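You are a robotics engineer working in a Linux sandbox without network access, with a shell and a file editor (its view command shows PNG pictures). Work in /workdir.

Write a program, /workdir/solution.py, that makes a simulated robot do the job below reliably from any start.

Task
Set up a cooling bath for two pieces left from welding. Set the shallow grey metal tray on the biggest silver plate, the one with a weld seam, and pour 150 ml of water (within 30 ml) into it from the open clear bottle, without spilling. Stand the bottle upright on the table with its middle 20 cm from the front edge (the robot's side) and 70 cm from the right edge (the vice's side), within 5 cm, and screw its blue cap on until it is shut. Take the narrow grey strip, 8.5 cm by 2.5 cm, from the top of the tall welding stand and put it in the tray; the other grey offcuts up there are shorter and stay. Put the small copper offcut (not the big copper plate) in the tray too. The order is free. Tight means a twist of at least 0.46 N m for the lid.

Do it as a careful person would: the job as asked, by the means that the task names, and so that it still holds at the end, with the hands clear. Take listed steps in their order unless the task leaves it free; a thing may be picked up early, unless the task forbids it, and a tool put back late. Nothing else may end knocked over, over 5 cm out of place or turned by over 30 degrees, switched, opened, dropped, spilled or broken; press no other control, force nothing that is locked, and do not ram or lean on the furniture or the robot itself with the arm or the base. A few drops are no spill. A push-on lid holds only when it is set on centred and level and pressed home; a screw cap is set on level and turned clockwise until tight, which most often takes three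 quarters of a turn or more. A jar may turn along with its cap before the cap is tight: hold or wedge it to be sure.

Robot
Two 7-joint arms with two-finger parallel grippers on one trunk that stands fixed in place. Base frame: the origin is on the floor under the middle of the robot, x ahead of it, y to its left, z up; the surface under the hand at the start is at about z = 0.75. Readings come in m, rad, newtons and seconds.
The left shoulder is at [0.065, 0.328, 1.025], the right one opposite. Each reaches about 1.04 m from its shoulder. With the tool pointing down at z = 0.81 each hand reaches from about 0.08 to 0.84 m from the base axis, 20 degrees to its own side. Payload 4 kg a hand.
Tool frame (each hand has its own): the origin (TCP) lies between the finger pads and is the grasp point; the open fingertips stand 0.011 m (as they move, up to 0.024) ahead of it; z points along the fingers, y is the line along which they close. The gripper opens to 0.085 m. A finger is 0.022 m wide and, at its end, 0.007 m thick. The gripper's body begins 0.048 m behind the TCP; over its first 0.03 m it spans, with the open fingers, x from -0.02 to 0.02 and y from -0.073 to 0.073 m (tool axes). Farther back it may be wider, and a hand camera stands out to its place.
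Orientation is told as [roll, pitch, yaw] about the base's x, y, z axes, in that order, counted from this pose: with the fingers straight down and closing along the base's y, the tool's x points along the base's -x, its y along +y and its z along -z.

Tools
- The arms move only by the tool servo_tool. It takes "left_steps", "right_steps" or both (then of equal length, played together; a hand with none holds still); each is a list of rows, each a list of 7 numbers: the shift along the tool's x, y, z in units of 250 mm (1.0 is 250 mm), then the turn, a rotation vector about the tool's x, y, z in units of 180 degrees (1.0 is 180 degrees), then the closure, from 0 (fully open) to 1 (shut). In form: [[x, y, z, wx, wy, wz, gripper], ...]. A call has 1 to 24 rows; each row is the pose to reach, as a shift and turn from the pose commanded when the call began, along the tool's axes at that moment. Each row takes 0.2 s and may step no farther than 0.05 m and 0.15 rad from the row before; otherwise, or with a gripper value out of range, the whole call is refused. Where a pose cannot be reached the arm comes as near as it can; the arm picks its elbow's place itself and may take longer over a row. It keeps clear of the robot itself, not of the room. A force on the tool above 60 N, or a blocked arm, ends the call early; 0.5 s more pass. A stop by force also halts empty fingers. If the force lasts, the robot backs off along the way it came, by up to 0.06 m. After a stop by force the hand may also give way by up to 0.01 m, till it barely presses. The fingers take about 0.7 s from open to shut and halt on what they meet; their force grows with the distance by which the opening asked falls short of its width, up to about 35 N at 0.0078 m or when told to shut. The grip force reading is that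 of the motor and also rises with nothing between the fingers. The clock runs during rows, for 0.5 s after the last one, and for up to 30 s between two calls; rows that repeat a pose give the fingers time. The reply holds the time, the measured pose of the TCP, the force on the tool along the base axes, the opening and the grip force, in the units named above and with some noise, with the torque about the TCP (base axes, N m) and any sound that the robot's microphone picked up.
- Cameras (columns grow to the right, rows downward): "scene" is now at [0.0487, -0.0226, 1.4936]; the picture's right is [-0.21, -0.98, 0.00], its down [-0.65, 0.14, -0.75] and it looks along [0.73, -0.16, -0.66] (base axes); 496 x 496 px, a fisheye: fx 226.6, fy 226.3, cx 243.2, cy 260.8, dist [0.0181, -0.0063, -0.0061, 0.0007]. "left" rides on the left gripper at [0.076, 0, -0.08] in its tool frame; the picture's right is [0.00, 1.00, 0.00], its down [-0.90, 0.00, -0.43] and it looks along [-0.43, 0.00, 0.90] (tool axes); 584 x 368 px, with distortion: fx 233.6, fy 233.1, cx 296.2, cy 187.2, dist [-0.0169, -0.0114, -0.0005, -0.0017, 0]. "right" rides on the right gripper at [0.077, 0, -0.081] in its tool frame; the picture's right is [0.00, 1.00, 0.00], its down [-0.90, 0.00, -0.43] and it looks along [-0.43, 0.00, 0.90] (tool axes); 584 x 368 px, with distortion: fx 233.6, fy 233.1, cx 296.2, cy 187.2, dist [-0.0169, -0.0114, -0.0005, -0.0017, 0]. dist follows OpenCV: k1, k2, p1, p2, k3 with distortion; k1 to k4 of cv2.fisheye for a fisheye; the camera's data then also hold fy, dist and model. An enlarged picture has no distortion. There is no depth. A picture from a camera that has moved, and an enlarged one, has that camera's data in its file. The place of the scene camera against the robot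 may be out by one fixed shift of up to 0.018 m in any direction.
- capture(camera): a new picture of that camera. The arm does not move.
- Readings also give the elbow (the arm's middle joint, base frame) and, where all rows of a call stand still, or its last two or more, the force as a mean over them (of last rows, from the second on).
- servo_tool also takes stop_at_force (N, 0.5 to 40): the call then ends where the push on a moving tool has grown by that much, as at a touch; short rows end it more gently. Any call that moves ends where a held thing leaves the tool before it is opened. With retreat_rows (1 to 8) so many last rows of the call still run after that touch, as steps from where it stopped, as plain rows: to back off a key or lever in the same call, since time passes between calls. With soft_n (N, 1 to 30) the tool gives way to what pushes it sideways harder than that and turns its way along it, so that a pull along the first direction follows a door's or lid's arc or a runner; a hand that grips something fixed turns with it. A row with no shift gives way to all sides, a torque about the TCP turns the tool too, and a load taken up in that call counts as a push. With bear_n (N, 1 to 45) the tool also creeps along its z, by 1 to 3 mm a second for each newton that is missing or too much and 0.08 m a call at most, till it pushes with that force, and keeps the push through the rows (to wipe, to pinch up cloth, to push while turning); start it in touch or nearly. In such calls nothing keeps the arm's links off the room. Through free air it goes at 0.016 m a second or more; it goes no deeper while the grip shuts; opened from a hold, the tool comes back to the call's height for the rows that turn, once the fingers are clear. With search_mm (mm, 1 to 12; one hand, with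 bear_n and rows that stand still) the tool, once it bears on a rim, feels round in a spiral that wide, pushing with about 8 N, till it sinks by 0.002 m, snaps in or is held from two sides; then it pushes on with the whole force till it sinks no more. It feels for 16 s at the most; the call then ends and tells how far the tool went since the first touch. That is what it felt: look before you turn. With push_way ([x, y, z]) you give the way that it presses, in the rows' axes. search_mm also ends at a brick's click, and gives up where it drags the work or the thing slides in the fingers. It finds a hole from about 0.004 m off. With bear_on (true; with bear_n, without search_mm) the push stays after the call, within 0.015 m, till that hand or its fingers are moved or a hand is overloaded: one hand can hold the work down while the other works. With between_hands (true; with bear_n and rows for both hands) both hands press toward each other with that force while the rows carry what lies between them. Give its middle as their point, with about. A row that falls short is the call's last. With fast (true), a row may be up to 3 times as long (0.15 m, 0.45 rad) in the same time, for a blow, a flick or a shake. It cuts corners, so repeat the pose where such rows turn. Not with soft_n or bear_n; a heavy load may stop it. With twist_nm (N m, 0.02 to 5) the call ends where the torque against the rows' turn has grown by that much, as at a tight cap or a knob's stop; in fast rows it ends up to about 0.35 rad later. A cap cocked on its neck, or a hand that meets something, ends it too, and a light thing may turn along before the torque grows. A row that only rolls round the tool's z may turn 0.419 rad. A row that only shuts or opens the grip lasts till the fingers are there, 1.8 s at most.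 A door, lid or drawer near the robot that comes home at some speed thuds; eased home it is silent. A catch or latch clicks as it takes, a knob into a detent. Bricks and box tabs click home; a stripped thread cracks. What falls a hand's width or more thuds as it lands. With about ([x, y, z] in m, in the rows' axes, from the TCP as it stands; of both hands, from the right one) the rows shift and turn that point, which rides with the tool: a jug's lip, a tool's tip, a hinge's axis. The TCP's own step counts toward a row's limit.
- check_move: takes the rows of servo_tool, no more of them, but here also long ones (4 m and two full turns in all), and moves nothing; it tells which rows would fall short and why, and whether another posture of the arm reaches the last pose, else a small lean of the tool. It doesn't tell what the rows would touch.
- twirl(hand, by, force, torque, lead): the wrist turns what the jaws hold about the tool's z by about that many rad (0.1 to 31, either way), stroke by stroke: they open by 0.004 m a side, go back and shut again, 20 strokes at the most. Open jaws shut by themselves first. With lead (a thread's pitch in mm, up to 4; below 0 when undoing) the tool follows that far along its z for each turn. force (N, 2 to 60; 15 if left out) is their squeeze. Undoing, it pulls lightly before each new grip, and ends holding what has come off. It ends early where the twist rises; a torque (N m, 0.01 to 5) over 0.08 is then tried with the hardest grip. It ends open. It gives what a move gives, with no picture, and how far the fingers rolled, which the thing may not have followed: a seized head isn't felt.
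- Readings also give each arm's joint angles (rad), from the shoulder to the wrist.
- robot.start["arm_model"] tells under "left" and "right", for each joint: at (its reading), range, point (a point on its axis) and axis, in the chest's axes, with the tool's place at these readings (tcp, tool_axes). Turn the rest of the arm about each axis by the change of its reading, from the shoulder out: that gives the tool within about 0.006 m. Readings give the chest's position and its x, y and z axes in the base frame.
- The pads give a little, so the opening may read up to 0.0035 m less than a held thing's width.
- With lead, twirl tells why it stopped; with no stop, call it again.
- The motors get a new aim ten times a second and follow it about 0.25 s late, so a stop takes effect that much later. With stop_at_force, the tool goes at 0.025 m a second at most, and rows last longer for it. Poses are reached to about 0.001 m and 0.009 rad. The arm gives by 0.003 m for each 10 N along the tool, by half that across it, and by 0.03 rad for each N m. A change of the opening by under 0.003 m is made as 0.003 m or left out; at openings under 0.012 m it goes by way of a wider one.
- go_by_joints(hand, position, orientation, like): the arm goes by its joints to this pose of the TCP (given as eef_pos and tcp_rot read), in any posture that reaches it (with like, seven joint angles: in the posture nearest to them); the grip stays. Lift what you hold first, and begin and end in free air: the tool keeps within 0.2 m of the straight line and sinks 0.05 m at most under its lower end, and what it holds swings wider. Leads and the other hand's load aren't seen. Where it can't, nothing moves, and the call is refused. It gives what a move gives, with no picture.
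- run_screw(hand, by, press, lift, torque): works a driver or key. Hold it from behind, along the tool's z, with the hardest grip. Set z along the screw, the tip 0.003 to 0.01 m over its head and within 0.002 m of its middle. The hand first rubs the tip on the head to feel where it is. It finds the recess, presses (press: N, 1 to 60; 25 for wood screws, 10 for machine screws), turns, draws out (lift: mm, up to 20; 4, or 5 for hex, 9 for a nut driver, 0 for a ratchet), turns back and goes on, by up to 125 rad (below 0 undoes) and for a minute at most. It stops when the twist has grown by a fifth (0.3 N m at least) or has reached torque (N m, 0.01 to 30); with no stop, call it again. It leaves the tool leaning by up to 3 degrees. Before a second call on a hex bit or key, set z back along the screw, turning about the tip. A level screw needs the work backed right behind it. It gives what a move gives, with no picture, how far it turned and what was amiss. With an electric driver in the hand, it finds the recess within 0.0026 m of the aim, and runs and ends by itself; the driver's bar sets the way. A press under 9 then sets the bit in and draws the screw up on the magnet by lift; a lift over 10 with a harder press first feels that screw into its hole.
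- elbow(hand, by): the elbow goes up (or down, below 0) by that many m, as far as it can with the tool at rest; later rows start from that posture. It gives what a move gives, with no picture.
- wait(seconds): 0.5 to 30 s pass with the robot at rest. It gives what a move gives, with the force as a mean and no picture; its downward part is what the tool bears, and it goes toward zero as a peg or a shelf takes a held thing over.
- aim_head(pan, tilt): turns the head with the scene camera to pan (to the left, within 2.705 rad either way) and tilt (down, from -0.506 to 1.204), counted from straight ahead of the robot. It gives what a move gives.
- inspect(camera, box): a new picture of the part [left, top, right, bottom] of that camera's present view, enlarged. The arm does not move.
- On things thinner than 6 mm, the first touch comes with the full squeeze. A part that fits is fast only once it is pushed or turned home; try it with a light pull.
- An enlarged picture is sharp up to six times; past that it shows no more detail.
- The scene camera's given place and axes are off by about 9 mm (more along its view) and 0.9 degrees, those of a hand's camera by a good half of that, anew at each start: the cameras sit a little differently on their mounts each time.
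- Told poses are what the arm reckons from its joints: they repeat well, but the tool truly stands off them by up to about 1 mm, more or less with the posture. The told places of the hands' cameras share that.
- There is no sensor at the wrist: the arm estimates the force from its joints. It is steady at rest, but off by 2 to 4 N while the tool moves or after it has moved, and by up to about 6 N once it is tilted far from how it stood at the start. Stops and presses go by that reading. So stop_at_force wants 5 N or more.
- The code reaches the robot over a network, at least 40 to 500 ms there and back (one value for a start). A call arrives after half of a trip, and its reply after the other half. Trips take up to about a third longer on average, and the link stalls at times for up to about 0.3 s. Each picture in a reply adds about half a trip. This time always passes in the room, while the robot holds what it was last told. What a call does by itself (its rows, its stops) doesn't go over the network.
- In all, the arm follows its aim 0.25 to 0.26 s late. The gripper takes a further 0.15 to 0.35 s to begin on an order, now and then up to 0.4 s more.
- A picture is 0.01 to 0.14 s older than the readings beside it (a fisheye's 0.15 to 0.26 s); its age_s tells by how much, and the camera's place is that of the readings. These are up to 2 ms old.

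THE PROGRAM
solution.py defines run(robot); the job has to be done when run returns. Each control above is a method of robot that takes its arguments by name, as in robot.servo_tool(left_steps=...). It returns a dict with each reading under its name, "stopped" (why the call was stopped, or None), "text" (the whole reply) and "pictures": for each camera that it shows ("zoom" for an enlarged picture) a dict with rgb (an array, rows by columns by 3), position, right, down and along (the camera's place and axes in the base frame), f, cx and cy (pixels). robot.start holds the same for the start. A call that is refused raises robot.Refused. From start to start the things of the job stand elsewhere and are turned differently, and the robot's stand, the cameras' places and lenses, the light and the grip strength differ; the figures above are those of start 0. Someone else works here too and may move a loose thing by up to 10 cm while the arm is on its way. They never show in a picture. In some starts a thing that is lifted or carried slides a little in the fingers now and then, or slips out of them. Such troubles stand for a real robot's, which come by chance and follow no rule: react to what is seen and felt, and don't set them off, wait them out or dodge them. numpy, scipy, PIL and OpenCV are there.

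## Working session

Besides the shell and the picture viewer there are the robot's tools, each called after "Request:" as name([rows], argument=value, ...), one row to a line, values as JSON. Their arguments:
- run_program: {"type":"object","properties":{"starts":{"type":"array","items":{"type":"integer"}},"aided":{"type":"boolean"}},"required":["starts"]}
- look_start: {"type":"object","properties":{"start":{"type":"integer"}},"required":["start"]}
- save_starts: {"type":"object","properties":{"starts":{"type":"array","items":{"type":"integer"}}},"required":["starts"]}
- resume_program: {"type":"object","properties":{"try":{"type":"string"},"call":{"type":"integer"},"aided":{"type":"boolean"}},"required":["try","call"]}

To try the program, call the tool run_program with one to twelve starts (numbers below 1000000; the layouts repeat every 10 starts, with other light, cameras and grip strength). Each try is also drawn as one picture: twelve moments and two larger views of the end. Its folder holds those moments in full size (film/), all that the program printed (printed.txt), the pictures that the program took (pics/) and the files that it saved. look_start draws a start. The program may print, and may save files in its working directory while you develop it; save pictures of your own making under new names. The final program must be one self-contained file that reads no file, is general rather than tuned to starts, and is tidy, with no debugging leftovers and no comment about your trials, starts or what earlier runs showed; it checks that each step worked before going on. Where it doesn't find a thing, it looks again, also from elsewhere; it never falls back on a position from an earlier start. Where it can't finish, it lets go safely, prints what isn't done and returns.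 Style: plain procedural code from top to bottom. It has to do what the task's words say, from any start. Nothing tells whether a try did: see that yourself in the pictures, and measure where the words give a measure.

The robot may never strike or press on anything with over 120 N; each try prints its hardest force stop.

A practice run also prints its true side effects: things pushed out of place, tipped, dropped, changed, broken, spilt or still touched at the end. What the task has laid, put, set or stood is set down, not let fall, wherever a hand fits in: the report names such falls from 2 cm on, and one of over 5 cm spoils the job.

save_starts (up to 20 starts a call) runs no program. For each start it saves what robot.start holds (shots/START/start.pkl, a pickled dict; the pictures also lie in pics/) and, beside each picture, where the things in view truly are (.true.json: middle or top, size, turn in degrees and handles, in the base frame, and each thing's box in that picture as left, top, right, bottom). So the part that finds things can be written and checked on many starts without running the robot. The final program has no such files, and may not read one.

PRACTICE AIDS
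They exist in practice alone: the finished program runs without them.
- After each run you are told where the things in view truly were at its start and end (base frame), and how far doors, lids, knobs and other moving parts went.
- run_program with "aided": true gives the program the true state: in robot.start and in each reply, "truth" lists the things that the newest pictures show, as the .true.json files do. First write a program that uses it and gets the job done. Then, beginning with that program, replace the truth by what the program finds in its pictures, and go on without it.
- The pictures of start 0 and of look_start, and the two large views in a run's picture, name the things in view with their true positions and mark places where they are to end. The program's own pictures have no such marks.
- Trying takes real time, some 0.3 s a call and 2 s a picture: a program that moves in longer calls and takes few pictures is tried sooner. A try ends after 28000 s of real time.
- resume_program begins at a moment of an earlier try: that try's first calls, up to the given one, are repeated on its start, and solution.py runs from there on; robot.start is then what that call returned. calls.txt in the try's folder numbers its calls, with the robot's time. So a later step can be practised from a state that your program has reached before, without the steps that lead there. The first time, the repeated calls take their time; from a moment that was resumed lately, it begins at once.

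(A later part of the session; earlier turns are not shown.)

```bash
cd /workdir; sed -n 1,450p src/e_steps.py
```

```text
# ---------------------------------------------------------------- keeping track of the things

def overview():
    """Enlarged views of the table's near half from the head."""
    return [zoom('scene', np.array([0.45, y, TABLE]), 0.3) for y in (-0.3, 0.14)]


def survey():
    """Looks over the table with every camera, calibrates them and finds the things."""
    views = [as_view(camera, state['robot'].start['pictures'][camera]) for camera in HANDS]
    for hand in HANDS:
        unfold(hand)
    call('aim_head', pan=0.0, tilt=0.95)
    views += [look('scene'), look('left'), look('right')] + overview()
    tours = {'left': [(0.36, 0.18, 1.08, -20, 20), (0.42, 0.08, 1.05, -110, 15), (0.33, 0.15, 1.05, 50, 5)],
             'right': [(0.42, -0.55, 1.06, -50, 25), (0.50, -0.20, 1.05, 10, 20), (0.38, -0.12, 1.05, 110, 15)]}
    for hand in HANDS:
        for way in tours[hand]:
            glide(hand, np.array(way, float))
            views.append(look(hand))
        glide(hand, PARK[hand])
    world['table'] = table_corner(*calibrate(views))
    state['first views'] = views
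    for name in ('bottle', 'tray', 'plate', 'cap', 'copper'):
        spot = find(name, views)
        if spot is not None:
            note(name, spot)
    locate('bottle', 'tray', 'plate')


def in_tray(name):
    """Whether the piece was last seen lying on the tray's floor."""
    return name in world and 'tray' in world and not on_stand(world[name]) and lies_over(world[name], 'tray', 0.012)


def shift_tray(spot):
    """Keeps the tray's new spot; what lies in it goes with it."""
    before = world.get('tray', spot)
    turn = Rotation.from_euler('z', spot[3] - before[3], degrees=True)
    for piece in filter(in_tray, PIECES):
        world[piece] = np.r_[spot[:3] + turn.apply(world[piece][:3] - before[:3]), world[piece][3] + spot[3] - before[3]]
    world['tray'] = spot


def note(name, spot):
    """Keeps the spot at which a thing has been seen, and tells whether it is a different one."""
    before = world.get(name, spot)
    spot = np.r_[spot[:3], 0.0 if name in ('cap', 'bottle') else wrap(spot[3], 180, before[3])]
    if name == 'tray':
        shift_tray(spot)
    world[name] = spot
    return apart(spot, before) > 0.012 or abs(spot[3] - before[3]) > 10


def search_stand():
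    """Looks at the stand's top from several sides. Returns the strip's spot there, or None."""
    (front, _), sides, _ = KEEP_OUT['stand']
    middle = on_table(front + 0.12, np.mean(sides)) + (STAND_TOP - TABLE) * UP
    views, spot = [], None
    for shift, yaw, lean in (((-0.16, 0.0), 0, 42), ((-0.15, -0.11), 20, 38), ((-0.15, 0.06), -25, 38)):
        if spot is None:
            travel('left', np.r_[middle[:2] + shift, STAND_TOP + 0.125, yaw, lean])
            views.append(zoom('left', middle, 0.12))
            spot = find('strip', views, near=np.r_[middle, 0]) if len(views) > 1 else None
    return spot


def search_table(name, last):
    """Looks from the head, and with the empty hands above the last spot and from other sides. Returns a spot or None."""
    tour = [('right', (0.45, -0.22, 1.06, 10, 20)), ('left', (0.40, 0.12, 1.06, -40, 20)), ('left', (0.34, 0.22, 1.06, 15, 15)),
            ('right', (0.36, -0.15, 1.06, 110, 15)), ('left', (0.36, 0.10, 1.06, -120, 15)), ('right', (0.36, -0.42, 1.06, -20, 15))]
    if last is not None:
        last = np.r_[last[:2], TABLE, last[3]]
        hand = 'left' if last[1] > 0 and not state['held']['left'] else 'right'
        tour.insert(0, (hand, (*(last - 0.05 * np.r_[heading(MIDDLE_YAW[hand]), 0])[:2], 1.06, MIDDLE_YAW[hand], 0)))
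    views = overview()
    for hand, way in tour:
        way = np.array(way, float)
        if state['held'][hand] or clearance(hand, way, hand_balls(opening(hand)))[0] < 0.005:
            continue
        travel(hand, way)
        views.append(look(hand))
        spot = None if last is None else find(name, views + [zoom(hand, last, 0.15)], near=last)
        park(hand)
        spot = find(name, views) if spot is None else spot
        if spot is not None:
            return spot
    return None


def search(name):
    """Finds a thing that is not where it was thought to be."""
    last, spot = world.get(name), None
    for hand in HANDS:
        if not state['held'][hand]:
            park(hand)
    if name == 'strip' and (last is None or on_stand(last)):
        spot = search_stand()
    if spot is None:
        spot = search_table(name, last)
    if spot is None:
        world.pop(name, None)
        raise RuntimeError('the %s is not to be seen' % name)
    note(name, spot)


def locate(*names):
    for name in names:
        if name not in world:
            search(name)


def moved_meanwhile(name):
    """Looks from the head whether a thing has been moved, and keeps its new spot if so."""
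    balls = thing_balls(name, world[name])
    top = balls[balls[:, 2] > balls[:, 2].max() - 0.01, :3]
    view = zoom('scene', top.mean(0), 0.2)
    spot = find(name, [view], near=world[name]) if hidden(view, top, view['robot']).mean() < 0.4 else None
    return spot is not None and apart(spot, world[name]) > 0.012 and note(name, spot)


def look_closely(hand, name):
    """Looks at a thing below the hand, or searches for it. Tells whether it lies about where it was thought to."""
    before = world[name]
    views = [look(hand), zoom(hand, before, SIZE[name][0] / 2 + 0.025)]
    spot = find(name, views, near=before)
    if spot is None and name in PIECES:
        spot = find_again(name, views, before)
    if spot is None and not on_stand(before):
        glide(hand, raised(present_way(hand), 0.12))
        spot = find(name, [look(hand), zoom(hand, before, 0.14)], near=before)
    if spot is None:
        search(name)
        return False
    return not note(name, spot)


def find_dropped(hand, name):
    """Looks for a thing that has just slipped out of the hand."""
    here = present_way(hand)
    let_go(hand, SIZE[name][1] + 0.012)
    world[name] = np.r_[here[:2], STAND_TOP if over_stand(here) else TABLE, here[3]]
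    search(name)


# ---------------------------------------------------------------- the strip and the copper offcut

def drop_way(hand, name, grip):
    """The best way to lay a piece that was taken at the way grip on the tray's floor, its spot there, and their merit."""
    tray, other = world['tray'], 'copper' if name == 'strip' else 'strip'
    taken = thing_balls(other, world[other])[:, :3] if other in world else np.zeros((1, 3))
    best = (None, None, -np.inf)
    for side, reach in ((90, 0.022), (270, 0.022), (0, 0.028), (180, 0.028)):
        bed = np.r_[tray[:3] + reach * heading(tray[3] + side) + TRAY_WALL * UP, tray[3] + side + 90]
        overlaps = np.linalg.norm(thing_balls(name, bed)[:, None, :3] - taken, axis=-1).min() < 0.034
        for yaw in yaws_for(hand, bed[3]):
            turn = Rotation.from_euler('z', yaw - grip[3], degrees=True)
            way = np.r_[bed[:3] + turn.apply(grip[:3] - world[name][:3]), yaw, grip[4]]
            gap = approach_gap(hand, way, SIZE[name][1] + 0.012, ('tray', *PIECES, 'plate', 'arm'))
            merit = min(gap, 0.02) - 0.00005 * abs(yaw - grip[3]) - overlaps
            if gap > 0 and merit > best[2]:
                best = (way, bed, merit)
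    return best


def piece_grips(name, misses):
    """The ways to pinch a flat piece by its long edges, best first, as (hand, way)."""
    spot, width = world[name], SIZE[name][1]
    ignore = (name, 'plate', 'arm', 'stand') if on_stand(spot) else (name, 'plate', 'arm')
    backs = np.roll((0.018, 0.026, 0.008) if on_stand(spot) else (0.0, 0.014, -0.014), -misses)
    options = []
    for back in backs:
        for hand in HANDS:
            for yaw in yaws_for(hand, spot[3]):
                for rank, lean in enumerate(PINCH_LEANS[name]):
                    way = pinch_way(spot[:3] - back * heading(yaw), yaw, lean, width)
                    gap = approach_gap(hand, way, width + 0.012, ignore)
                    merit = drop_way(hand, name, way)[2] if gap > 0 else -np.inf
                    if np.isfinite(merit):
                        options.append((merit + min(gap, 0.03) - 0.003 * rank, hand, way))
        if options:
            break
    return [option[1:] for option in sorted(options, key=lambda option: -option[0])]


def way_off_stand(hand, hover):
    """Ways from over the stand down to the height of the way hover, over open table where a slipped piece is within reach."""
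    start, best, best_cost = present_way(hand), [], np.inf
    for place in level_sheet(on_table(0.26, 1.04), (0.12, 0.16), 0.02).reshape(-1, 3):
        passes = any(lies_over(point, 'tray', -0.035) for point in np.linspace(start[:3], place, 20))
        cost = apart(place, on_table(0.28, 1.07)) + 3 * max(0.07 - room_at(place), 0) + passes
        for yaw in (hover[3], start[3]):
            ways = [np.r_[place[:2], start[2:]], np.r_[place[:2], hover[2], yaw, hover[4]]]
            if cost < best_cost and clearance(hand, spaced(ways, 0.02, 10), loaded_balls(hand)).min() > 0.008:
                best, best_cost = ways, cost
    return best


def lay_in_tray(hand, name):
    """Carries a piece that the hand has just gripped low over the tray's rim and sets it down. Tells whether it got there."""
    width, grip, over_rim = SIZE[name][1], present_way(hand), SIZE['tray'][2] + 0.009
    glide(hand, raised(grip, 0.05 if on_stand(grip) else over_rim), step=0.01, ease=2)
    for _ in range(5):
        if not still_holds(hand, width):
            return False
        moved_meanwhile('bottle')
        drop, bed, _ = drop_way(hand, name, grip)
        if drop is None:
            break
        hover = raised(drop, over_rim)
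        ways = way_off_stand(hand, hover) if pose(hand)[0][2] > STAND_TOP else []
        if ways:
            glide(hand, *ways, step=0.02, turn=5.0, ease=3)
        if not carry(hand, hover, [hover[2], OVER_ALL], width, (*PIECES, 'plate', 'tray')):
            return False
        tray = find('tray', [look(hand), zoom('scene', world['tray'], 0.2)], near=world['tray'])
        if tray is not None and apart(tray, world['tray']) > 0.008:
            note('tray', tray)
            continue
        glide(hand, raised(drop, 0.014), step=0.01)
        touch_down(hand, drop)
        if not still_holds(hand, width):
            return False
        world[name] = bed
        withdraw(hand, width + 0.010)
        return True
    raise RuntimeError('there is no room to lay it in the tray')


def fetch_piece(name):
    """Puts the strip or the copper offcut into the tray."""
    width, misses = SIZE[name][1], 0
    locate('bottle', 'tray', name)
    for _ in range(12):
        if in_tray(name):
            return
        moved_meanwhile('bottle')
        moved_meanwhile('tray')
        grips = piece_grips(name, misses)
        if not grips:
            make_room(piece_grips, name, misses)
            continue
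        hand, way = grips[0]
        park(other_hand(hand))
        set_grip(hand, width + (0.008 if on_stand(world[name]) else 0.012))
        travel(hand, viewpoint(way), ignore=(name, 'plate'))
        if not look_closely(hand, name):
            continue
        grips = [grip for by, grip in piece_grips(name, misses) if by == hand and np.abs(grip - way)[3:].max() < 15]
        if not grips:
            continue
        way = grips[0]
        glide(hand, raised(way, 0.035))
        glide(hand, raised(way, 0.005), step=0.005, stop_at_force=10)
        above = touch_down(hand, way)
        if above is not None and above < 0.0025 + 0.0005 * misses:
            glide(hand, raised(present_way(hand), 0.0006))
            set_grip(hand, 0)
        if not width - 0.0007 - 0.0005 * misses < opening(hand) < width + 0.003:
            misses += 1
            withdraw(hand, width + 0.012)
            continue
        take_hold(hand, name)
        if lay_in_tray(hand, name):
            look_closely(hand, name)
        else:
            find_dropped(hand, name)
    raise RuntimeError('it could not be gripped')


# ---------------------------------------------------------------- the tray

def wall_reach(wall):
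    return SIZE['tray'][1 if wall % 180 else 0] / 2 - TRAY_WALL / 2


def wall_way(tray, wall, yaw):
    """The way that pinches the middle of a tray's wall; wall is its heading from the tray's long side."""
    return pinch_way(tray[:3] + wall_reach(wall) * heading(tray[3] + wall) + 0.009 * UP, yaw, 0, TRAY_WALL)


def tray_move(hand, bed):
    """The best way to take the tray by a wall and set it on the bed, as (hand, wall, grip, set-down way), or None."""
    tray, ignore, options = world['tray'], ('tray', 'plate', *filter(in_tray, PIECES), 'arm'), []
    for wall in (90, 270, 0, 180):
        for yaw in yaws_for(hand, tray[3] + wall + 90):
            grip = wall_way(tray, wall, yaw)
            gap = approach_gap(hand, grip, 0.025, ignore)
            load = in_tool_frame(thing_balls('tray', tray), grip[:3], tool_axes(grip))
            for end_yaw in yaws_for(hand, bed[3] + wall + 90):
                end = wall_way(np.r_[bed[:3], tray[3] + end_yaw - yaw], wall, end_yaw)
                end_gap = min(approach_gap(hand, end, 0.02, ignore), clearance(hand, end, load, ignore + ('tools', 'back'))[0])
                if min(gap, end_gap) > 0:
                    merit = min(gap, 0.03) + min(end_gap, 0.03) - 0.0001 * abs(end_yaw - yaw) - 0.015 * (wall % 180 == 0)
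                    options.append((merit, wall, grip, end, load))
    best, best_cost = None, np.inf
    for merit, wall, grip, end, load in sorted(options, key=lambda option: -option[0])[:4]:
        balls = np.vstack([hand_balls(TRAY_WALL), load])
        cost = plan_route(hand, raised(grip, 0.035), raised(end, 0.03), [TABLE], balls, ignore)[1] - 20 * merit
        if cost < best_cost:
            best, best_cost = (hand, wall, grip, end), cost
    return best


def next_tray_move():
    """A move onto the plate with the right hand, or one with the left hand that brings a far tray within its reach."""
    move = tray_move('right', world['plate'] + [0, 0, SIZE['plate'][2], 0])
    for from_front, from_right in ((0.17, 1.04), (0.26, 0.98), (0.12, 0.95)):
        if move is None and apart(world['tray'], SHOULDER['right']) > 0.66:
            move = tray_move('left', np.r_[on_table(from_front, from_right), world['tray'][3]])
    return move


def tray_on_plate():
    return apart(world['tray'], world['plate']) < 0.02


def set_tray_down(hand, wall, end):
    """Carries the gripped tray low over the table and sets it down at the way end, unless it is lost on the way."""
    width, grip, ignore = opening(hand), present_way(hand), ('tray', 'plate', *filter(in_tray, PIECES))
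    glide(hand, raised(grip, 0.035), step=0.01, ease=2)
    moved_meanwhile('bottle')
    if carry(hand, raised(end, 0.03), [TABLE], width, ignore, step=0.015):
        glide(hand, raised(end, 0.016), step=0.01)
        touch_down(hand, end)
    here = present_way(hand)
    yaw = world['tray'][3] + here[3] - grip[3]
    middle = here[:3] - wall_reach(wall) * heading(yaw + wall)
    shift_tray(np.r_[middle[:2], level_under('tray', middle), yaw])
    withdraw(hand, 0.02)


def move_tray():
    """Sets the tray, with what lies in it, on the welded plate."""
    locate('bottle', 'tray', 'plate')
    for _ in range(12):
        if tray_on_plate():
            return
        moved_meanwhile('bottle')
        moved_meanwhile('plate')
        move = next_tray_move()
        if move is None:
            make_room(next_tray_move)
            continue
        hand, wall, grip, end = move
        park(other_hand(hand))
        set_grip(hand, 0.025)
        travel(hand, viewpoint(grip), ignore=('tray',))
        yaw = grip[3] - world['tray'][3]
        if not look_closely(hand, 'tray'):
            continue
        grip = wall_way(world['tray'], wall, world['tray'][3] + yaw)
        glide(hand, raised(grip, 0.03))
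        if glide(hand, grip, step=0.005, stop_at_force=8) or not 0.001 < set_grip(hand, 0) < 0.007:
            withdraw(hand, 0.025)
            continue
        take_hold(hand, 'tray')
        set_tray_down(hand, wall, end)
        look_closely(hand, 'tray')
        if tray_on_plate():
            park(hand)
            moved_meanwhile('plate')
    raise RuntimeError('it could not be gripped and carried')


# ---------------------------------------------------------------- holding the bottle

def grip_height():
    """How far the bottle's foot is below the point between the left hand's pads."""
    return RING_HEIGHT - state['neck'][2]


def grip_frame():
    """The point between the left hand's pads, and the axes ahead, left and up that ride with that hand."""
    position, axes = pose('left')
    axes = axes @ tool_axes(np.array([0, 0, 0, 0, GRIP_LEAN])).T
    return position + 0.002 * axes[:, 0], axes


def held_bottle():
    """The foot and the axis of the bottle in the left hand. Its body stays between the pads when its neck swings."""
    pivot, axes = grip_frame()
    return pivot + axes @ np.r_[state['neck at first'][0], state['neck'][1], -grip_height()], axes[:, 2]


def bottle_way(place, yaw):
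    """The way at which the left hand, coming from the side, has the bottle upright at the place."""
    return np.r_[place[:3] + grip_height() * UP - (0.002 + state['neck at first'][0]) * heading(yaw), yaw, GRIP_LEAN]


def drawn_back(way, by):
    return way - np.r_[by * heading(way[3]), 0, 0]


def side_heading(place):
    """The heading from which the left hand best gets at a bottle that stands at the place, or None."""
    best, best_merit = None, -np.inf
    for yaw in range(-145, -30, 5):
        way = np.r_[place[:3] + CAPPING_GRIP * UP, yaw, GRIP_LEAN]
        back = drawn_back(way, 0.085)
        ways = spaced([raised(back, 0.2), back, way], 0.02, 10)
        gap = clearance('left', ways, hand_balls(FULL_OPENING), ('bottle', 'arm')).min()
        merit = min(gap, 0.04) - 0.0002 * abs(yaw + 95)
        if gap > 0 and merit > best_merit:
            best, best_merit = float(yaw), merit
    return best


def watch_bottle():
    """Tells from the ring on its neck how the bottle has slid between the fingers.

    The fingers keep the bottle centred, so a ring that seems to have moved sideways
    has one end misread, and its distance is not trusted.
    """
    if not still_holds('left', 2 * BOTTLE_RADIUS):
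        let_go('left', FULL_OPENING)
        raise RuntimeError('the bottle slipped out of the hand')
    pivot, axes = grip_frame()
    ring, fit = fit_round('ring', [look('left')], pivot + axes @ state['neck'], axes, (0.012, 0.004, 0.028))
    if fit > LEAST_FIT['ring'] and not state['capped']:
        ahead, aside, up = (ring - pivot) @ axes
        state['neck aside'].append(aside if abs(aside) < 0.0025 else 0.0)
        centred = np.median(state['neck aside'])
        state['neck'] = np.array([ahead if abs(aside - centred) < 0.001 else state['neck'][0], centred, up])
    (foot, axis), balls = held_bottle(), thing_balls('bottle', np.zeros(4))
    state['load']['left'] = in_tool_frame(np.c_[foot + np.outer(balls[:, 2], axis), balls[:, 3]], *pose('left'))


def has_slid():
    """Whether the bottle has moved between the fingers since they shut on it."""
    return bool(np.any(np.abs(state['neck'] - state['neck at first']) > [0.004, 1, 0.003]))


def shut_on_bottle(yaw, height):
    """Brings the open left fingers round the standing bottle at this height and shuts them. Tells whether they hold it."""
    state['neck'] = state['neck at first'] = (RING_HEIGHT - height) * UP
    if glide('left', bottle_way(world['bottle'], yaw), step=0.004) or not 0.072 < set_grip('left', 0) < 0.083:
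        set_grip('left', FULL_OPENING)
        return False
    take_hold('left', 'bottle')
    if height == POURING_GRIP:
        watch_bottle()
    state['neck at first'] = state['neck']
    return True


def close_in(way):
    """Moves the open left hand up to the bottle step by step. Tells whether the bottle stayed where it was."""
```

```bash
cd /workdir; sed -n 451,874p src/e_steps.py
```

```text
    for back, step in ((0.065, 0.02), (0.045, 0.008), (0.025, 0.004)):
        if glide('left', drawn_back(way, back), step=step) or moved_meanwhile('bottle'):
            return False
    return True


def take_bottle(height):
    """Grips the standing bottle from the side with the left hand, this high over its foot."""
    locate('bottle')
    park('right')
    let_go('left', FULL_OPENING)
    state['neck'] = state['neck at first'] = (RING_HEIGHT - height) * UP
    for _ in range(8):
        turn_level()
        moved_meanwhile('bottle')
        yaw = side_heading(world['bottle'])
        if yaw is None:
            break
        travel('left', raised(drawn_back(bottle_way(world['bottle'], yaw), 0.085), 0.07))
        neck = world['bottle'][:3] + RING_HEIGHT * UP
        spot = find('bottle', [zoom('scene', neck, 0.15)], near=world['bottle'])
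        if spot is None:
            spot = find('bottle', [look('left'), zoom('left', neck, 0.035)], near=world['bottle'])
        if spot is None:
            search('bottle')
        elif not note('bottle', spot):
            way = bottle_way(spot, yaw)
            if close_in(way) and shut_on_bottle(yaw, height):
                return
            glide('left', drawn_back(way, 0.085), step=0.01)
    raise RuntimeError('the bottle could not be gripped')


def move_bottle(place, yaw):
    """Carries the upright bottle to above the place, low over the table and in short legs, watching it in the hand."""
    for _ in range(30):
        lift_elbow('left', 0.02)
        here, goal = present_way('left'), raised(bottle_way(place, yaw), CARRY_GAP)
        if goal[2] - here[2] > 0.004:
            glide('left', np.r_[here[:2], goal[2], here[3], goal[4]], step=0.006, ease=2)
        elif np.linalg.norm((here - goal)[:3]) > 0.005 or abs(here[3] - yaw) > 2:
            ways = loaded_route('left', goal, [TABLE, goal[2] + 0.035], ('bottle', 'plate'))
            glide('left', *spaced([here, *ways], 0.012, 5.0)[:12], step=0.012, turn=5.0, ease=3)
        else:
            return
        watch_bottle()
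    raise RuntimeError('the bottle could not be carried')


def stand_bottle(place):
    """Stands the bottle that the left hand has at the place, and keeps hold of it."""
    yaw = side_heading(place)
    move_bottle(place, yaw)
    way = bottle_way(place, yaw)
    if touch_down('left', way) is None and touch_down('left', raised(way, -0.015)) is None:
        raise RuntimeError('the bottle did not come to stand')
    world['bottle'] = np.r_[held_bottle()[0][:2], TABLE, 0]


def see_bottle_stand():
    """Looks from the head at the bottle that has just been let go. Tells whether it stands about where it was put."""
    spot = find('bottle', [zoom('scene', world['bottle'][:3] + RING_HEIGHT * UP, 0.15)], near=world['bottle'])
    return spot is not None and not note('bottle', spot)


def grip_anew(height):
    """Lets the bottle that the left hand has just stood settle upright, and grips it again at this height."""
    let_go('left', FULL_OPENING)
    call('wait', seconds=1.0)
    if not see_bottle_stand() or not shut_on_bottle(present_way('left')[3], height):
        leave_bottle()
        take_bottle(height)


def leave_bottle():
    let_go('left', FULL_OPENING)
    glide('left', drawn_back(present_way('left'), 0.075), step=0.008, ease=2)
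    park('left')


def free_place(goal, room, from_cap=0.0):
    """The place nearest to the goal where the left hand can stand the bottle with this room round it, this far from the cap."""
    for place in sorted(level_sheet(goal, (0.16, 0.3), 0.01).reshape(-1, 3), key=lambda place: apart(place, goal)):
        if room_at(place, ('bottle',)) > BOTTLE_RADIUS + room and (not from_cap or apart(place, world['cap']) > from_cap):
            if side_heading(place) is not None:
                return place
    raise RuntimeError('there is no room for the bottle')


def make_room(plan, *arguments):
    """Stands the bottle at the roomiest place with which the function plan finds a way to do its step."""
    stands = world.pop('bottle')
    places = [place for place in level_sheet(on_table(0.2, 0.85), (0.12, 0.3), 0.04).reshape(-1, 3) if room_at(place) > 0.07]
    tried, chosen = [stands], None
    for place in sorted(places, key=room_at, reverse=True) if plan(*arguments) else []:
        if chosen is None and min(apart(place, other) for other in tried) > 0.07 and side_heading(place) is not None:
            tried.append(place)
            world['bottle'] = np.r_[place, 0]
            chosen = place if plan(*arguments) else None
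    world['bottle'] = stands
    if chosen is None:
        raise RuntimeError('there is no room for the hand')
    take_bottle(POURING_GRIP)
    stand_bottle(chosen)
    leave_bottle()


# ---------------------------------------------------------------- pouring

def pouring_place(yaw, tilt):
    """The place under the grip at which the bottle, tipped to the hand's left, ends with its mouth over the tray."""
    reach = BOTTLE_HEIGHT - grip_height() + 0.02 + 0.04 * max(1 - tilt / 55, 0)
    return np.r_[(world['tray'][:3] - reach * heading(yaw + 90))[:2], TABLE]


def pouring_heading():
    """The left hand's heading for pouring, and None if there is no room."""
    best, best_merit = None, -np.inf
    for yaw in range(-130, -35, 5):
        ways = np.array([raised(bottle_way(pouring_place(yaw, tilt), yaw), CARRY_GAP) for tilt in (0, 20)])
        gap = clearance('left', ways[0], loaded_balls('left'), ('bottle', 'plate', 'arm'))[0]
        gap = min(gap, clearance('left', ways[1], loaded_balls('left'), ('bottle', 'plate', 'arm', 'tray'))[0])
        merit = min(gap, 0.03) - 0.0002 * abs(yaw + 80)
        if gap > 0 and merit > best_merit:
            best, best_merit = float(yaw), merit
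    return best


def tipped(yaw, tilt):
    """The left hand's position and axes that tip the bottle by this angle towards the tray."""
    way, angle = bottle_way(pouring_place(yaw, tilt), yaw), np.radians(tilt)
    height = max(CARRY_GAP + grip_height() * np.cos(angle) + BOTTLE_RADIUS * np.sin(angle), 0.11)
    return np.r_[way[:2], TABLE + height], Rotation.from_rotvec(-angle * heading(yaw)).as_matrix() @ tool_axes(way)


def tip_bottle(end, rate):
    """Tips the bottle from its present tilt to another by rate degrees a row, after easing onto the planned path."""
    yaw, axis = state['pouring heading'], held_bottle()[1]
    start = np.degrees(np.arctan2(axis @ heading(yaw + 90), axis[2]))
    (here, _), (planned, axes) = pose('left'), tipped(yaw, start)
    easing = np.linspace(here, planned, 1 + int(np.linalg.norm(planned - here) / 0.004))[1:]
    tilts = spaced([[0, 0, 0, start, 0], [0, 0, 0, end, 0]], 1, rate, ease=2)[:, 3]
    stopped = follow('left', [(position, axes) for position in easing] + [tipped(yaw, tilt) for tilt in tilts])
    if stopped:
        raise RuntimeError('tipping the bottle was stopped: ' + stopped)


def bring_bottle_to_tray():
    """Holds the bottle upright beside the tray, with a new grip if it has slid in the old one."""
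    if state['held']['left'] != 'bottle':
        take_bottle(POURING_GRIP)
    regripped = False
    for _ in range(6):
        yaw = state['pouring heading'] = pouring_heading()
        if yaw is None or not tray_on_plate():
            break
        move_bottle(pouring_place(yaw, 0), yaw)
        if has_slid() and not regripped:
            stand_bottle(free_place(pouring_place(yaw, 0), 0.015))
            grip_anew(POURING_GRIP)
            regripped = True
        elif not moved_meanwhile('tray'):
            return
    raise RuntimeError('there is no way to pour into the tray on the plate')


def read_level():
    """The water's height in the held bottle, or None: the one line on its far wall that stays level at several small tilts."""
    levels, lines = np.arange(0.03, 0.128, 0.0004), []
    for tilt in (0, 15, 30, 22, 8, 27):
        tip_bottle(tilt, 2.5)
        call('wait', seconds=2.0)
        watch_bottle()
        foot, axis = held_bottle()
        view = zoom('left', foot + 0.08 * axis + BOTTLE_BORE * heading(state['pouring heading']), 0.055)
        line = ndimage.maximum_filter1d(water_line(view, foot, axis, levels), 7)
        lines.append(np.log(ndimage.gaussian_filter1d(line, 2) + 0.001))
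        score = np.exp(np.mean(lines[-3:], axis=0))
        if len(lines) >= 3 and score.max() > 0.42:
            return levels[score.argmax()]
    return None


def water_level():
    """Brings the bottle to the tray and reads its level, anew if the bottle has slid meanwhile."""
    for tries in range(4):
        bring_bottle_to_tray()
        level = read_level()
        if level is not None and (tries >= 2 or not has_slid()):
            return level
        tip_bottle(0, 3.0)
    raise RuntimeError('the water in the bottle is not to be seen')


def pour():
    """Pours into the tray in stages, and reads from the level in the bottle how much has gone."""
    if not tray_on_plate():
        raise RuntimeError('the tray is not on the plate')
    kept = LEVEL_KEPT
    tilt = level = None
    for _ in range(6):
        before, level = level, water_level()
        full = state.setdefault('full level', level)
        poured = (full - level) * ML_PER_METRE
        if poured > WATER_ML - 16:
            tip_bottle(0, 3.0)
            return
        if tilt is not None:
            shown = level + (tilt - 90) * LEVEL_PER_DEGREE
            kept = shown - LEVEL_DRAINED if before - level > 0.003 else max(shown, kept + 0.003)
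        aim = WATER_ML - 45 * (poured < 60)
        tilt = 90 + (kept - (full - aim / ML_PER_METRE)) / LEVEL_PER_DEGREE
        if not 75 < tilt < 100:
            break
        tip_bottle(60, 3.0)
        watch_bottle()
        tip_bottle(tilt, 0.6)
        call('wait', seconds=7.0)
        tip_bottle(0, 3.0)
    raise RuntimeError('too little water came out')


# ---------------------------------------------------------------- the cap

def cap_way(spot, yaw):
    return pinch_way(spot[:3] + 0.003 * UP, yaw, 0, SIZE['cap'][0])


def cap_heading():
    """The right hand's best heading for pinching the cap, or None."""
    best, best_merit = None, -np.inf
    for yaw in range(-120, 166, 15):
        gap = approach_gap('right', cap_way(world['cap'], yaw), 0.055, ('cap', 'plate'))
        merit = min(gap, 0.025) - 0.0001 * abs(yaw - 30)
        if gap > 0 and merit > best_merit:
            best, best_merit = float(yaw), merit
    return best


def locate_neck():
    """The middle of the ring on the standing bottle, from two opposite sides, which also shows the hand camera's error."""
    ring, found = world['bottle'][:3] + RING_HEIGHT * UP, []
    for yaw in (140.0, -40.0):
        travel('right', viewpoint(cap_way(ring - SIZE['cap'][2] / 2 * UP, yaw)))
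        view = zoom('right', ring, 0.045)
        place, fit = fit_round('ring', [view], ring)
        if fit < LEAST_FIT['ring']:
            raise RuntimeError("the bottle's neck is not to be seen")
        found.append(place)
    state['mount fix']['right'][:3] -= (found[1] - found[0]) / 2 @ view['axes']
    return np.mean(found, axis=0)


def stand_for_capping(from_cap):
    """Stands the bottle as near to its place as leaves room at the cap, holds it low and returns its ring's middle."""
    if state['held']['left'] != 'bottle':
        take_bottle(POURING_GRIP)
    elif grip_height() < POURING_GRIP - 0.01:
        park('right')
        grip_anew(POURING_GRIP)
    stand_bottle(free_place(on_table(*BOTTLE_FROM_CORNER), 0.015, from_cap))
    grip_anew(CAPPING_GRIP)
    return locate_neck()


def fetch_cap(yaw):
    """Pinches the cap with the right hand and lifts it. Tells whether the hand has it."""
    width = SIZE['cap'][0]
    set_grip('right', 0.055)
    travel('right', viewpoint(cap_way(world['cap'], yaw)), ignore=('cap',))
    if not look_closely('right', 'cap'):
        return False
    way = cap_way(world['cap'], yaw)
    glide('right', raised(way, 0.025))
    if glide('right', way, step=0.005, stop_at_force=8) or not width - 0.003 < set_grip('right', 0) < width + 0.002:
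        withdraw('right', 0.055)
        return False
    take_hold('right', 'cap')
    glide('right', raised(way, 0.03), step=0.01, ease=2)
    return True


def seat_cap(ring):
    """Sets the cap that the right hand holds on the neck and starts it on the thread. Tells whether it got there."""
    width, way = SIZE['cap'][0], cap_way(np.r_[ring[:2], TABLE + CAP_SEAT], -10.0)
    if not carry('right', raised(way, 0.04), [way[2] + 0.04], width, ('cap',)):
        return False
    glide('right', raised(way, 0.022), step=0.008)
    above = touch_down('right', way)
    if not still_holds('right', width):
        return False
    if above is not None and above > 0.003:
        call('servo_tool', right_steps=[[0, 0, 0, 0, 0, 0, 1.0]] * 2, bear_n=8, search_mm=5)
        if pose('right')[0][2] > way[2] + 0.003:
            set_grip('right', width + 0.012)
            glide('right', way, step=0.004, stop_at_force=8)
            set_grip('right', 0)
    call('servo_tool', right_steps=[[0, 0, 0, 0, 0, 0, 1.0]] * 4, bear_n=6)
    call('servo_tool', right_steps=[[0, 0, 0, 0, 0, 0.04 * row, 1.0] for row in range(1, 7)], bear_n=6, twist_nm=CAP_TORQUE)
    return still_holds('right', width)


def tighten_cap():
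    """Turns the seated cap. Tells whether it ran down the thread and then became tight; if not, takes it off again."""
    rolled = 0.0
    for _ in range(2):
        reply = call('twirl', hand='right', by=10, force=25, torque=CAP_TORQUE, lead=3)
        rolled += reply['fingers rolled']
        if reply['stopped']:
            break
    if 'torque' in (reply['stopped'] or '') and rolled > 1.5:
        return True
    if 0 < rolled < 10:
        call('twirl', hand='right', by=-rolled - 3, force=25, lead=-3)
    set_grip('right', 0)
    glide('right', raised(present_way('right'), 0.04), step=0.005, stop_at_force=15)
    return False


def screw_cap_on():
    """Screws the cap on with the right hand while the left hand holds the standing bottle."""
    if state['capped']:
        return
    locate('cap')
    moved_meanwhile('cap')
    from_cap = 0.115
    ring = stand_for_capping(from_cap)
    for _ in range(10):
        if state['held']['right'] is None:
            yaw = cap_heading()
            if yaw is None:
                from_cap += 0.03
                ring = stand_for_capping(from_cap)
                continue
            if not fetch_cap(yaw):
                continue
        if seat_cap(ring) and tighten_cap():
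            state['capped'] = True
            del world['cap']
            withdraw('right', 0.06)
            park('right')
            return
        if not still_holds('right', SIZE['cap'][0]):
            find_dropped('right', 'cap')
    raise RuntimeError('it could not be set on the neck')


def place_bottle():
    """Leaves the bottle standing at its place."""
    goal = on_table(*BOTTLE_FROM_CORNER)
    for _ in range(3):
        locate('bottle')
        if apart(world['bottle'], goal) > 0.025:
            if state['held']['left'] != 'bottle':
                take_bottle(POURING_GRIP)
            stand_bottle(free_place(goal, 0.006))
        if state['held']['left']:
            leave_bottle()
        if not see_bottle_stand():
            search('bottle')
        if apart(world['bottle'], goal) < 0.045:
            return
    raise RuntimeError('there is no room at its place')


# ---------------------------------------------------------------- the job

def set_down_anywhere(hand):
    """Sets what the hand holds down on whatever is below it; the bottle goes upright to the nearest free place."""
    name = state['held'][hand]
    if name == 'bottle':
        if abs(pose(hand)[1][2, 1]) > 0.05:
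            tip_bottle(0, 3.0)
        if held_bottle()[0][2] > TABLE + 0.005:
            stand_bottle(free_place(np.r_[pose(hand)[0][:2], TABLE], 0.01))
        leave_bottle()
    else:
        here = present_way(hand)
        glide(hand, np.r_[here[:2], TABLE, here[3:]], step=0.005, stop_at_force=7)
        withdraw(hand, opening(hand) + 0.012)
        world.pop(name, None)


def let_go_safely():
    """Empties both hands and takes them clear, as far as that can be done."""
    for hand in ('right', 'left') if 'table' in world else ():
        try:
            if state['held'][hand]:
                set_down_anywhere(hand)
            park(hand)
        except Exception as trouble:
            print('The %s hand could not be taken clear: %s.' % (hand, trouble))


def work_through(*steps):
    """Goes through the steps, which skip what is done already, up to three times. Prints what stays undone."""
    for _ in range(3):
        undone = []
        for aim, step, *arguments in steps:
            try:
                step(*arguments)
            except Exception as trouble:
                undone.append('Not done: %s (%s).' % (aim, trouble))
                let_go_safely()
        if not undone:
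            return True
    print('\n'.join(undone))
    return False


def run(robot):
    world.clear()
    state.clear()
    state.update({'robot': robot, 'now': dict(robot.start), 'closure': {hand: 0.0 for hand in HANDS},
                  'held': {hand: None for hand in HANDS}, 'load': {hand: np.zeros((0, 4)) for hand in HANDS},
                  'plain view': {}, 'mount fix': {camera: np.zeros(6) for camera in (*HANDS, 'scene')},
                  'neck aside': [], 'capped': False})
    if not work_through(('finding the table, the bottle, the tray and the plate, and so the whole job', survey)):
        return
    tray_step = ('setting the tray on the welded plate', move_tray)
    work_through(('putting the strip in the tray', fetch_piece, 'strip'),
                 ('putting the copper offcut in the tray', fetch_piece, 'copper'), tray_step)
    work_through(tray_step, ('pouring the water', pour))
    work_through(('screwing the cap on', screw_cap_on), ('standing the bottle at its place', place_bottle))
```

```bash
cd /workdir; cat dev/shim.py dev/test_drop.py dev/vt.py dev/replay.py dev/ev.sh; cat /tmp/s.py; ls runs
```

```text
# ======== development only
import pickle, builtins, traceback, time
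OUT = open('log.txt', 'w')
def print(*a): builtins.print(*a, file=OUT, flush=True)
TRUE = {'sample tray': 'tray', 'welded sample plate': 'plate', 'water bottle': 'bottle', 'run-off strip': 'strip', 'copper offcut': 'copper', 'lid': 'cap', 'welding table': 'table'}
LOG = {'truth': {}, 'views': [], 'finds': [], 'water': []}
def spot_of(t):
    n = TRUE[t['name']]; yaw = t['yaw'] + (90 if t['size'][1] > t['size'][0] else 0)
    if n == 'table': return np.array([t['centre'][0] - 1.493 / 2, t['centre'][1] - 1.547 / 2, 0.75, 0.0])
    return np.array([*t['centre'][:2], t['centre'][2] - t['size'][2] / 2, yaw], float)
def note_truth(reply):
    for t in reply.get('truth', []):
        if t['name'] in TRUE:
            n = TRUE[t['name']]; old = LOG['truth'].get(n)
            if old and (np.abs(np.array(old['centre']) - t['centre']).max() > 0.002 or abs(old['tilt'] - t['tilt']) > 1): print('   truth', state.get('now', {}).get('clock'), n, t['centre'], t['yaw'], t['tilt'])
            LOG['truth'][n] = t
_call = call
def call(tool, **a):
    r = _call(tool, **a); note_truth(r); LOG['n'] = LOG.get('n', 0) + 1
    if 'clock' in r and tool not in ('capture', 'inspect'):
        h = a.get('hand') or ('left' if 'left_steps' in a or tool == 'wait' else 'right')
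        ex = [l for l in r['text'].split('\n') if not l.startswith(('left', 'right', 'chest', 'head', 'clock', 'stopped'))]
        print(LOG['n'], r['clock'], tool[:5], h[0], len(a.get(h + '_steps', [])), np.round(present_way(h), 4).tolist()[:3], np.round(present_way(h)[3:], 1), 'w', r[h + '_grip_width'], 'Fz', r[h + '_force'][2], 'q', np.round(r[h + '_joint angles'], 1).tolist(), 'ez', r[h + '_elbow'][2], (r['stopped'] or '')[:75], ex or '')
    return r
_as_view = as_view
def as_view(camera, picture):
    v = _as_view(camera, picture); v['truth'] = dict(LOG['truth']); v['id'] = len(LOG['views']); v['call'] = LOG.get('n', 0)
    v['tool'] = {h: pose(h) for h in HANDS}; v['width'] = {h: opening(h) for h in HANDS}
    LOG['views'].append(v); return v
def traced(name, result=False):
    f = globals()[name]
    def g(*a, **k):
        print('>>', name, [x for x in a if isinstance(x, (str, int, float))])
        r = f(*a, **k)
        if result: print('<<', name, np.round(r, 4) if isinstance(r, (float, np.ndarray)) else r)
        return r
    globals()[name] = g
for _n in ('survey', 'search', 'search_stand', 'search_table', 'fetch_piece', 'move_tray', 'set_tray_down', 'make_room', 'take_bottle', 'stand_bottle', 'grip_anew', 'pour', 'tip_bottle', 'screw_cap_on', 'place_bottle', 'leave_bottle', 'find_dropped', 'unfold', 'set_down_anywhere'):
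    if _n in globals(): traced(_n)
for _n in ('lay_in_tray', 'water_level', 'locate_neck', 'fetch_cap', 'seat_cap', 'tighten_cap', 'touch_down', 'table_corner'):
    if _n in globals(): traced(_n, True)
_find = find
def find(name, views, near=None):
    t0 = time.process_time()
    LOG['finds'].append(dict(name=name, views=[v['id'] for v in views], near=None if near is None else near.copy(), world={k: v.copy() for k, v in world.items()},
                             fix={k: v.copy() for k, v in state['mount fix'].items()}, capped=state['capped'], call=LOG.get('n', 0)))
    spot = _find(name, views, near); LOG['finds'][-1]['spot'] = None if spot is None else spot.copy()
    t = LOG['truth'].get(name); err = ''
    if t and spot is not None:
        s = spot_of(t); err = 'err mm %s yaw %.1f' % (np.round((spot[:3] - s[:3]) * 1000, 1), 0 if name in ('cap', 'bottle') else wrap(spot[3] - s[3], 180))
    print('   find#%d' % (len(LOG['finds']) - 1), name, [(v['camera'][0], v['id']) for v in views][-4:], None if spot is None else np.round(spot, 4).tolist(), err, 'cpu %.1f' % (time.process_time() - t0))
    return spot
_watch = watch_bottle
def watch_bottle():
    _watch(); foot, axis = held_bottle(); t = LOG['truth'].get('bottle')
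    print('   neck', np.round(state['neck'] * 1000, 1), 'middle', np.round(foot + 0.109 * axis, 4), 'tilt %.1f' % np.degrees(np.arccos(min(axis[2], 1))), t and ('true', t['centre'], t['tilt']))
_water_line = water_line
def water_line(view, foot, axis, levels):
    r = _water_line(view, foot, axis, levels); LOG['water'].append(dict(view=view['id'], foot=foot, axis=axis, fix=state['mount fix']['left'].copy()))
    print('   line', view['id'], np.round(levels[r.argmax()], 4), np.round(r.max(), 2)); return r
_safely = let_go_safely
def let_go_safely():
    print('!! TROUBLE', traceback.format_exc()); builtins.print('TROUBLE', traceback.format_exc().strip().split('\n')[-1]); _safely()
_run = run
def run(robot):
    note_truth(robot.start)
    try: _run(robot)
    except Exception as e:
        print(traceback.format_exc()); builtins.print('CRASH', repr(e))
    finally:
        print('END', {k: np.round(v, 4).tolist() for k, v in world.items()})
        for v in LOG['views']: v['rgb'] = cv2.imencode('.png', v['rgb'])[1]
        LOG['fix'] = state['mount fix']
        pickle.dump(LOG, open('log.pkl', 'wb'))


_follow = follow
DROP = {}
def follow(hand, poses, **options):
    if state['held'][hand] == 'strip' and not DROP.get('done') and len(poses) > 15:
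        k = DROP['rng'].integers(2, len(poses) - 6); DROP['done'] = True
        builtins.print('drop at row', k, 'of', len(poses), np.round(poses[k][0] - on_table(0, 0), 2))
        _follow(hand, poses[:k - 1]) if k > 2 else None
        state['closure'][hand] = 0.62
        _follow(hand, poses[k - 1:k + 3]); set_grip(hand, 0)
        return 'dropped'
    return _follow(hand, poses, **options)
_fetch = fetch_piece
def fetch_piece(name):
    if name == 'copper': raise SystemExit
    _fetch(name); builtins.print('fetched', np.round(LOG['truth']['strip']['centre'], 3), state['now']['clock'])
_run2 = run
def run(robot):
    DROP.clear(); DROP['rng'] = np.random.default_rng(int(robot.start['pictures']['scene']['rgb'].sum()))
    try: _run2(robot)
    except SystemExit: pass
import sys, glob, time; sys.path.insert(0, '/workdir/dev')
from lg import *
import os
g = program(*['/workdir/src/' + f for f in sorted(os.listdir('/workdir/src')) if f.endswith('.py')])
globals().update({k: v for k, v in g.items() if k not in ('load', 'show', 'run')})
TRUE = {'sample tray': 'tray', 'welded sample plate': 'plate', 'water bottle': 'bottle', 'run-off strip': 'strip', 'copper offcut': 'copper', 'lid': 'cap', 'welding table': 'table'}
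def spot_of(t):
    n = TRUE[t['name']]; yaw = t['yaw'] + (90 if t['size'][1] > t['size'][0] else 0)
    if n == 'table': return np.array([t['centre'][0] - 1.493 / 2, t['centre'][1] - 1.547 / 2, 0.75, 0.0])
    return np.array([*t['centre'][:2], t['centre'][2] - t['size'][2] / 2, yaw], float)
def runs(*pats):
    return [d for p in (pats or ['*']) for d in sorted(glob.glob('/workdir/runs/' + p)) if os.path.exists(d + '/log.pkl')]
def setup(d, fresh=False):
    L = load(d); world.clear(); state['mount fix'] = {c: np.zeros(6) for c in ('left', 'right', 'scene')}
    f = d + '/fix.pkl'
    if os.path.exists(f) and not fresh: state['mount fix'], L['holes'] = pickle.load(open(f, 'rb'))
    else:
        L['holes'] = calibrate(L['views'][:13]); pickle.dump((state['mount fix'], L['holes']), open(f, 'wb'))
    world['table'] = spot_of(L['views'][0]['truth']['table'])
    state['first views'] = L['views'][:13]; state['capped'] = False
    return L
"""Replays the logged finds with the present code: python dev/replay.py names 'run patterns' [-v]"""
import sys; sys.path.insert(0,'/workdir/dev')
from vt import *
names=sys.argv[1].split(','); verbose='-v' in sys.argv
for d in runs(*[a for a in sys.argv[2:] if a!='-v']):
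    L=load(d); state['first views']=L['views'][:13]; out=[]
    for k,f in enumerate(L['finds']):
        if f['name'] not in names or (f['near'] is None and f['name'] not in ('cap','bottle') and not verbose): continue
        world.clear(); world.update(f['world']); state['mount fix']=f['fix']; state['capped']=f['capped']
        views=[L['views'][i] for i in f['views']]; n=f['name']
        middle, reach = (np.r_[on_table(0.27, 0.8), 0], (0.27, 0.52)) if f['near'] is None else (f['near'], (0.125, 0.125))
        o=sorted((find_round if n in ('cap','bottle') else find_flat)(n,views,middle,reach),key=lambda o:-o[1])
        t=views[-1]['truth'].get(n); 
        if not o: out.append('#%d%s none'%(k,n[0])); continue
        rival=max([s for p,s in o if apart(p,o[0][0])>.012],default=0)
        out.append('#%d%s/%s %.2f(%.2f) e%s'%(k,n[0],''.join(v['camera'][0] for v in views)[:3],o[0][1],rival,'%.1f'%(apart(o[0][0],spot_of(t))*1000) if t else '?'))
    print(d.split('/')[-1],' '.join(out))
#!/bin/sh
# condensed log: $1 folder, $2 first line pattern, $3 lines
grep -n -A$3 -m1 "$2" $1/log.txt | sed -e 's/ q \[[^]]*\]//' -e 's/^[0-9]*[-:]//' -e 's/ ez [0-9.]*//' -e 's/stopped in row \([0-9]*\) ([a-z ]*)/STOP\1/' -e 's/the force on the tool changed.*/force/' | cut -c1-130
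import sys; sys.path.insert(0,'/workdir/dev')
from vt import *
import vt
for d in runs('024*'):
    L=load(d); state['first views']=L['views'][:13]
    for k,f in enumerate(L['finds']):
        if f['name']!='strip' or (f['near'] is not None and (on_stand(f['near']) or len(f['views'])<3)): continue
        world.clear(); world.update(f['world']); state['mount fix']=f['fix']; views=[L['views'][i] for i in f['views']]; s=spot_of(views[-1]['truth']['strip'])
        g['could_be']=lambda *a:True
        middle, reach = (np.r_[on_table(0.27, 0.8), 0], (0.27, 0.52)) if f['near'] is None else (f['near'], (0.125, 0.125))
        o=sorted(find_flat('strip',views,middle,reach),key=lambda o:-o[1])
        B=lambda spot:match_outline('strip', state['first views'], spot, (0.006, 0.006), 0.0015, spot[3] + np.array([-4, 0, 4]))[0,4]
        print(d[-2:],k,'all' if f['near'] is None else 'near',' '.join('%s%.2f/b%.2f/t%.2f@%d,%d'%('T' if apart(p,s)<.008 else 'r',fit,B(p),tint('strip',views,p),*(p[:2]-on_table(0,0)[:2])*100) for p,fit in o),'true@%d,%d'%tuple((s[:2]-on_table(0,0)[:2])*100),flush=True)
002_start0
003_start0
004_start0
005_start0
006_start0
007_start1
008_start1
009_start0
009_start2
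009_start3
010_start10
010_start11
010_start12
010_start13
010_start14
010_start15
010_start16
010_start17
010_start18
010_start19
011_start12
012_start12
013_start12
014_start12
015_start12
016_start20
016_start21
016_start22
016_start23
017_start23
018_start30
018_start31
018_start32
018_start33
018_start34
018_start35
018_start36
018_start37
018_start38
018_start39
019_start40
019_start41
019_start42
019_start43
019_start44
019_start45
019_start46
019_start47
019_start48
019_start49
020_start10
020_start11
020_start12
020_start13
020_start14
020_start15
020_start16
020_start17
020_start18
020_start19
021_start13
022_start13
023_start13
024_start50
024_start51
024_start52
024_start53
024_start54
024_start55
024_start56
024_start57
024_start58
024_start59
```

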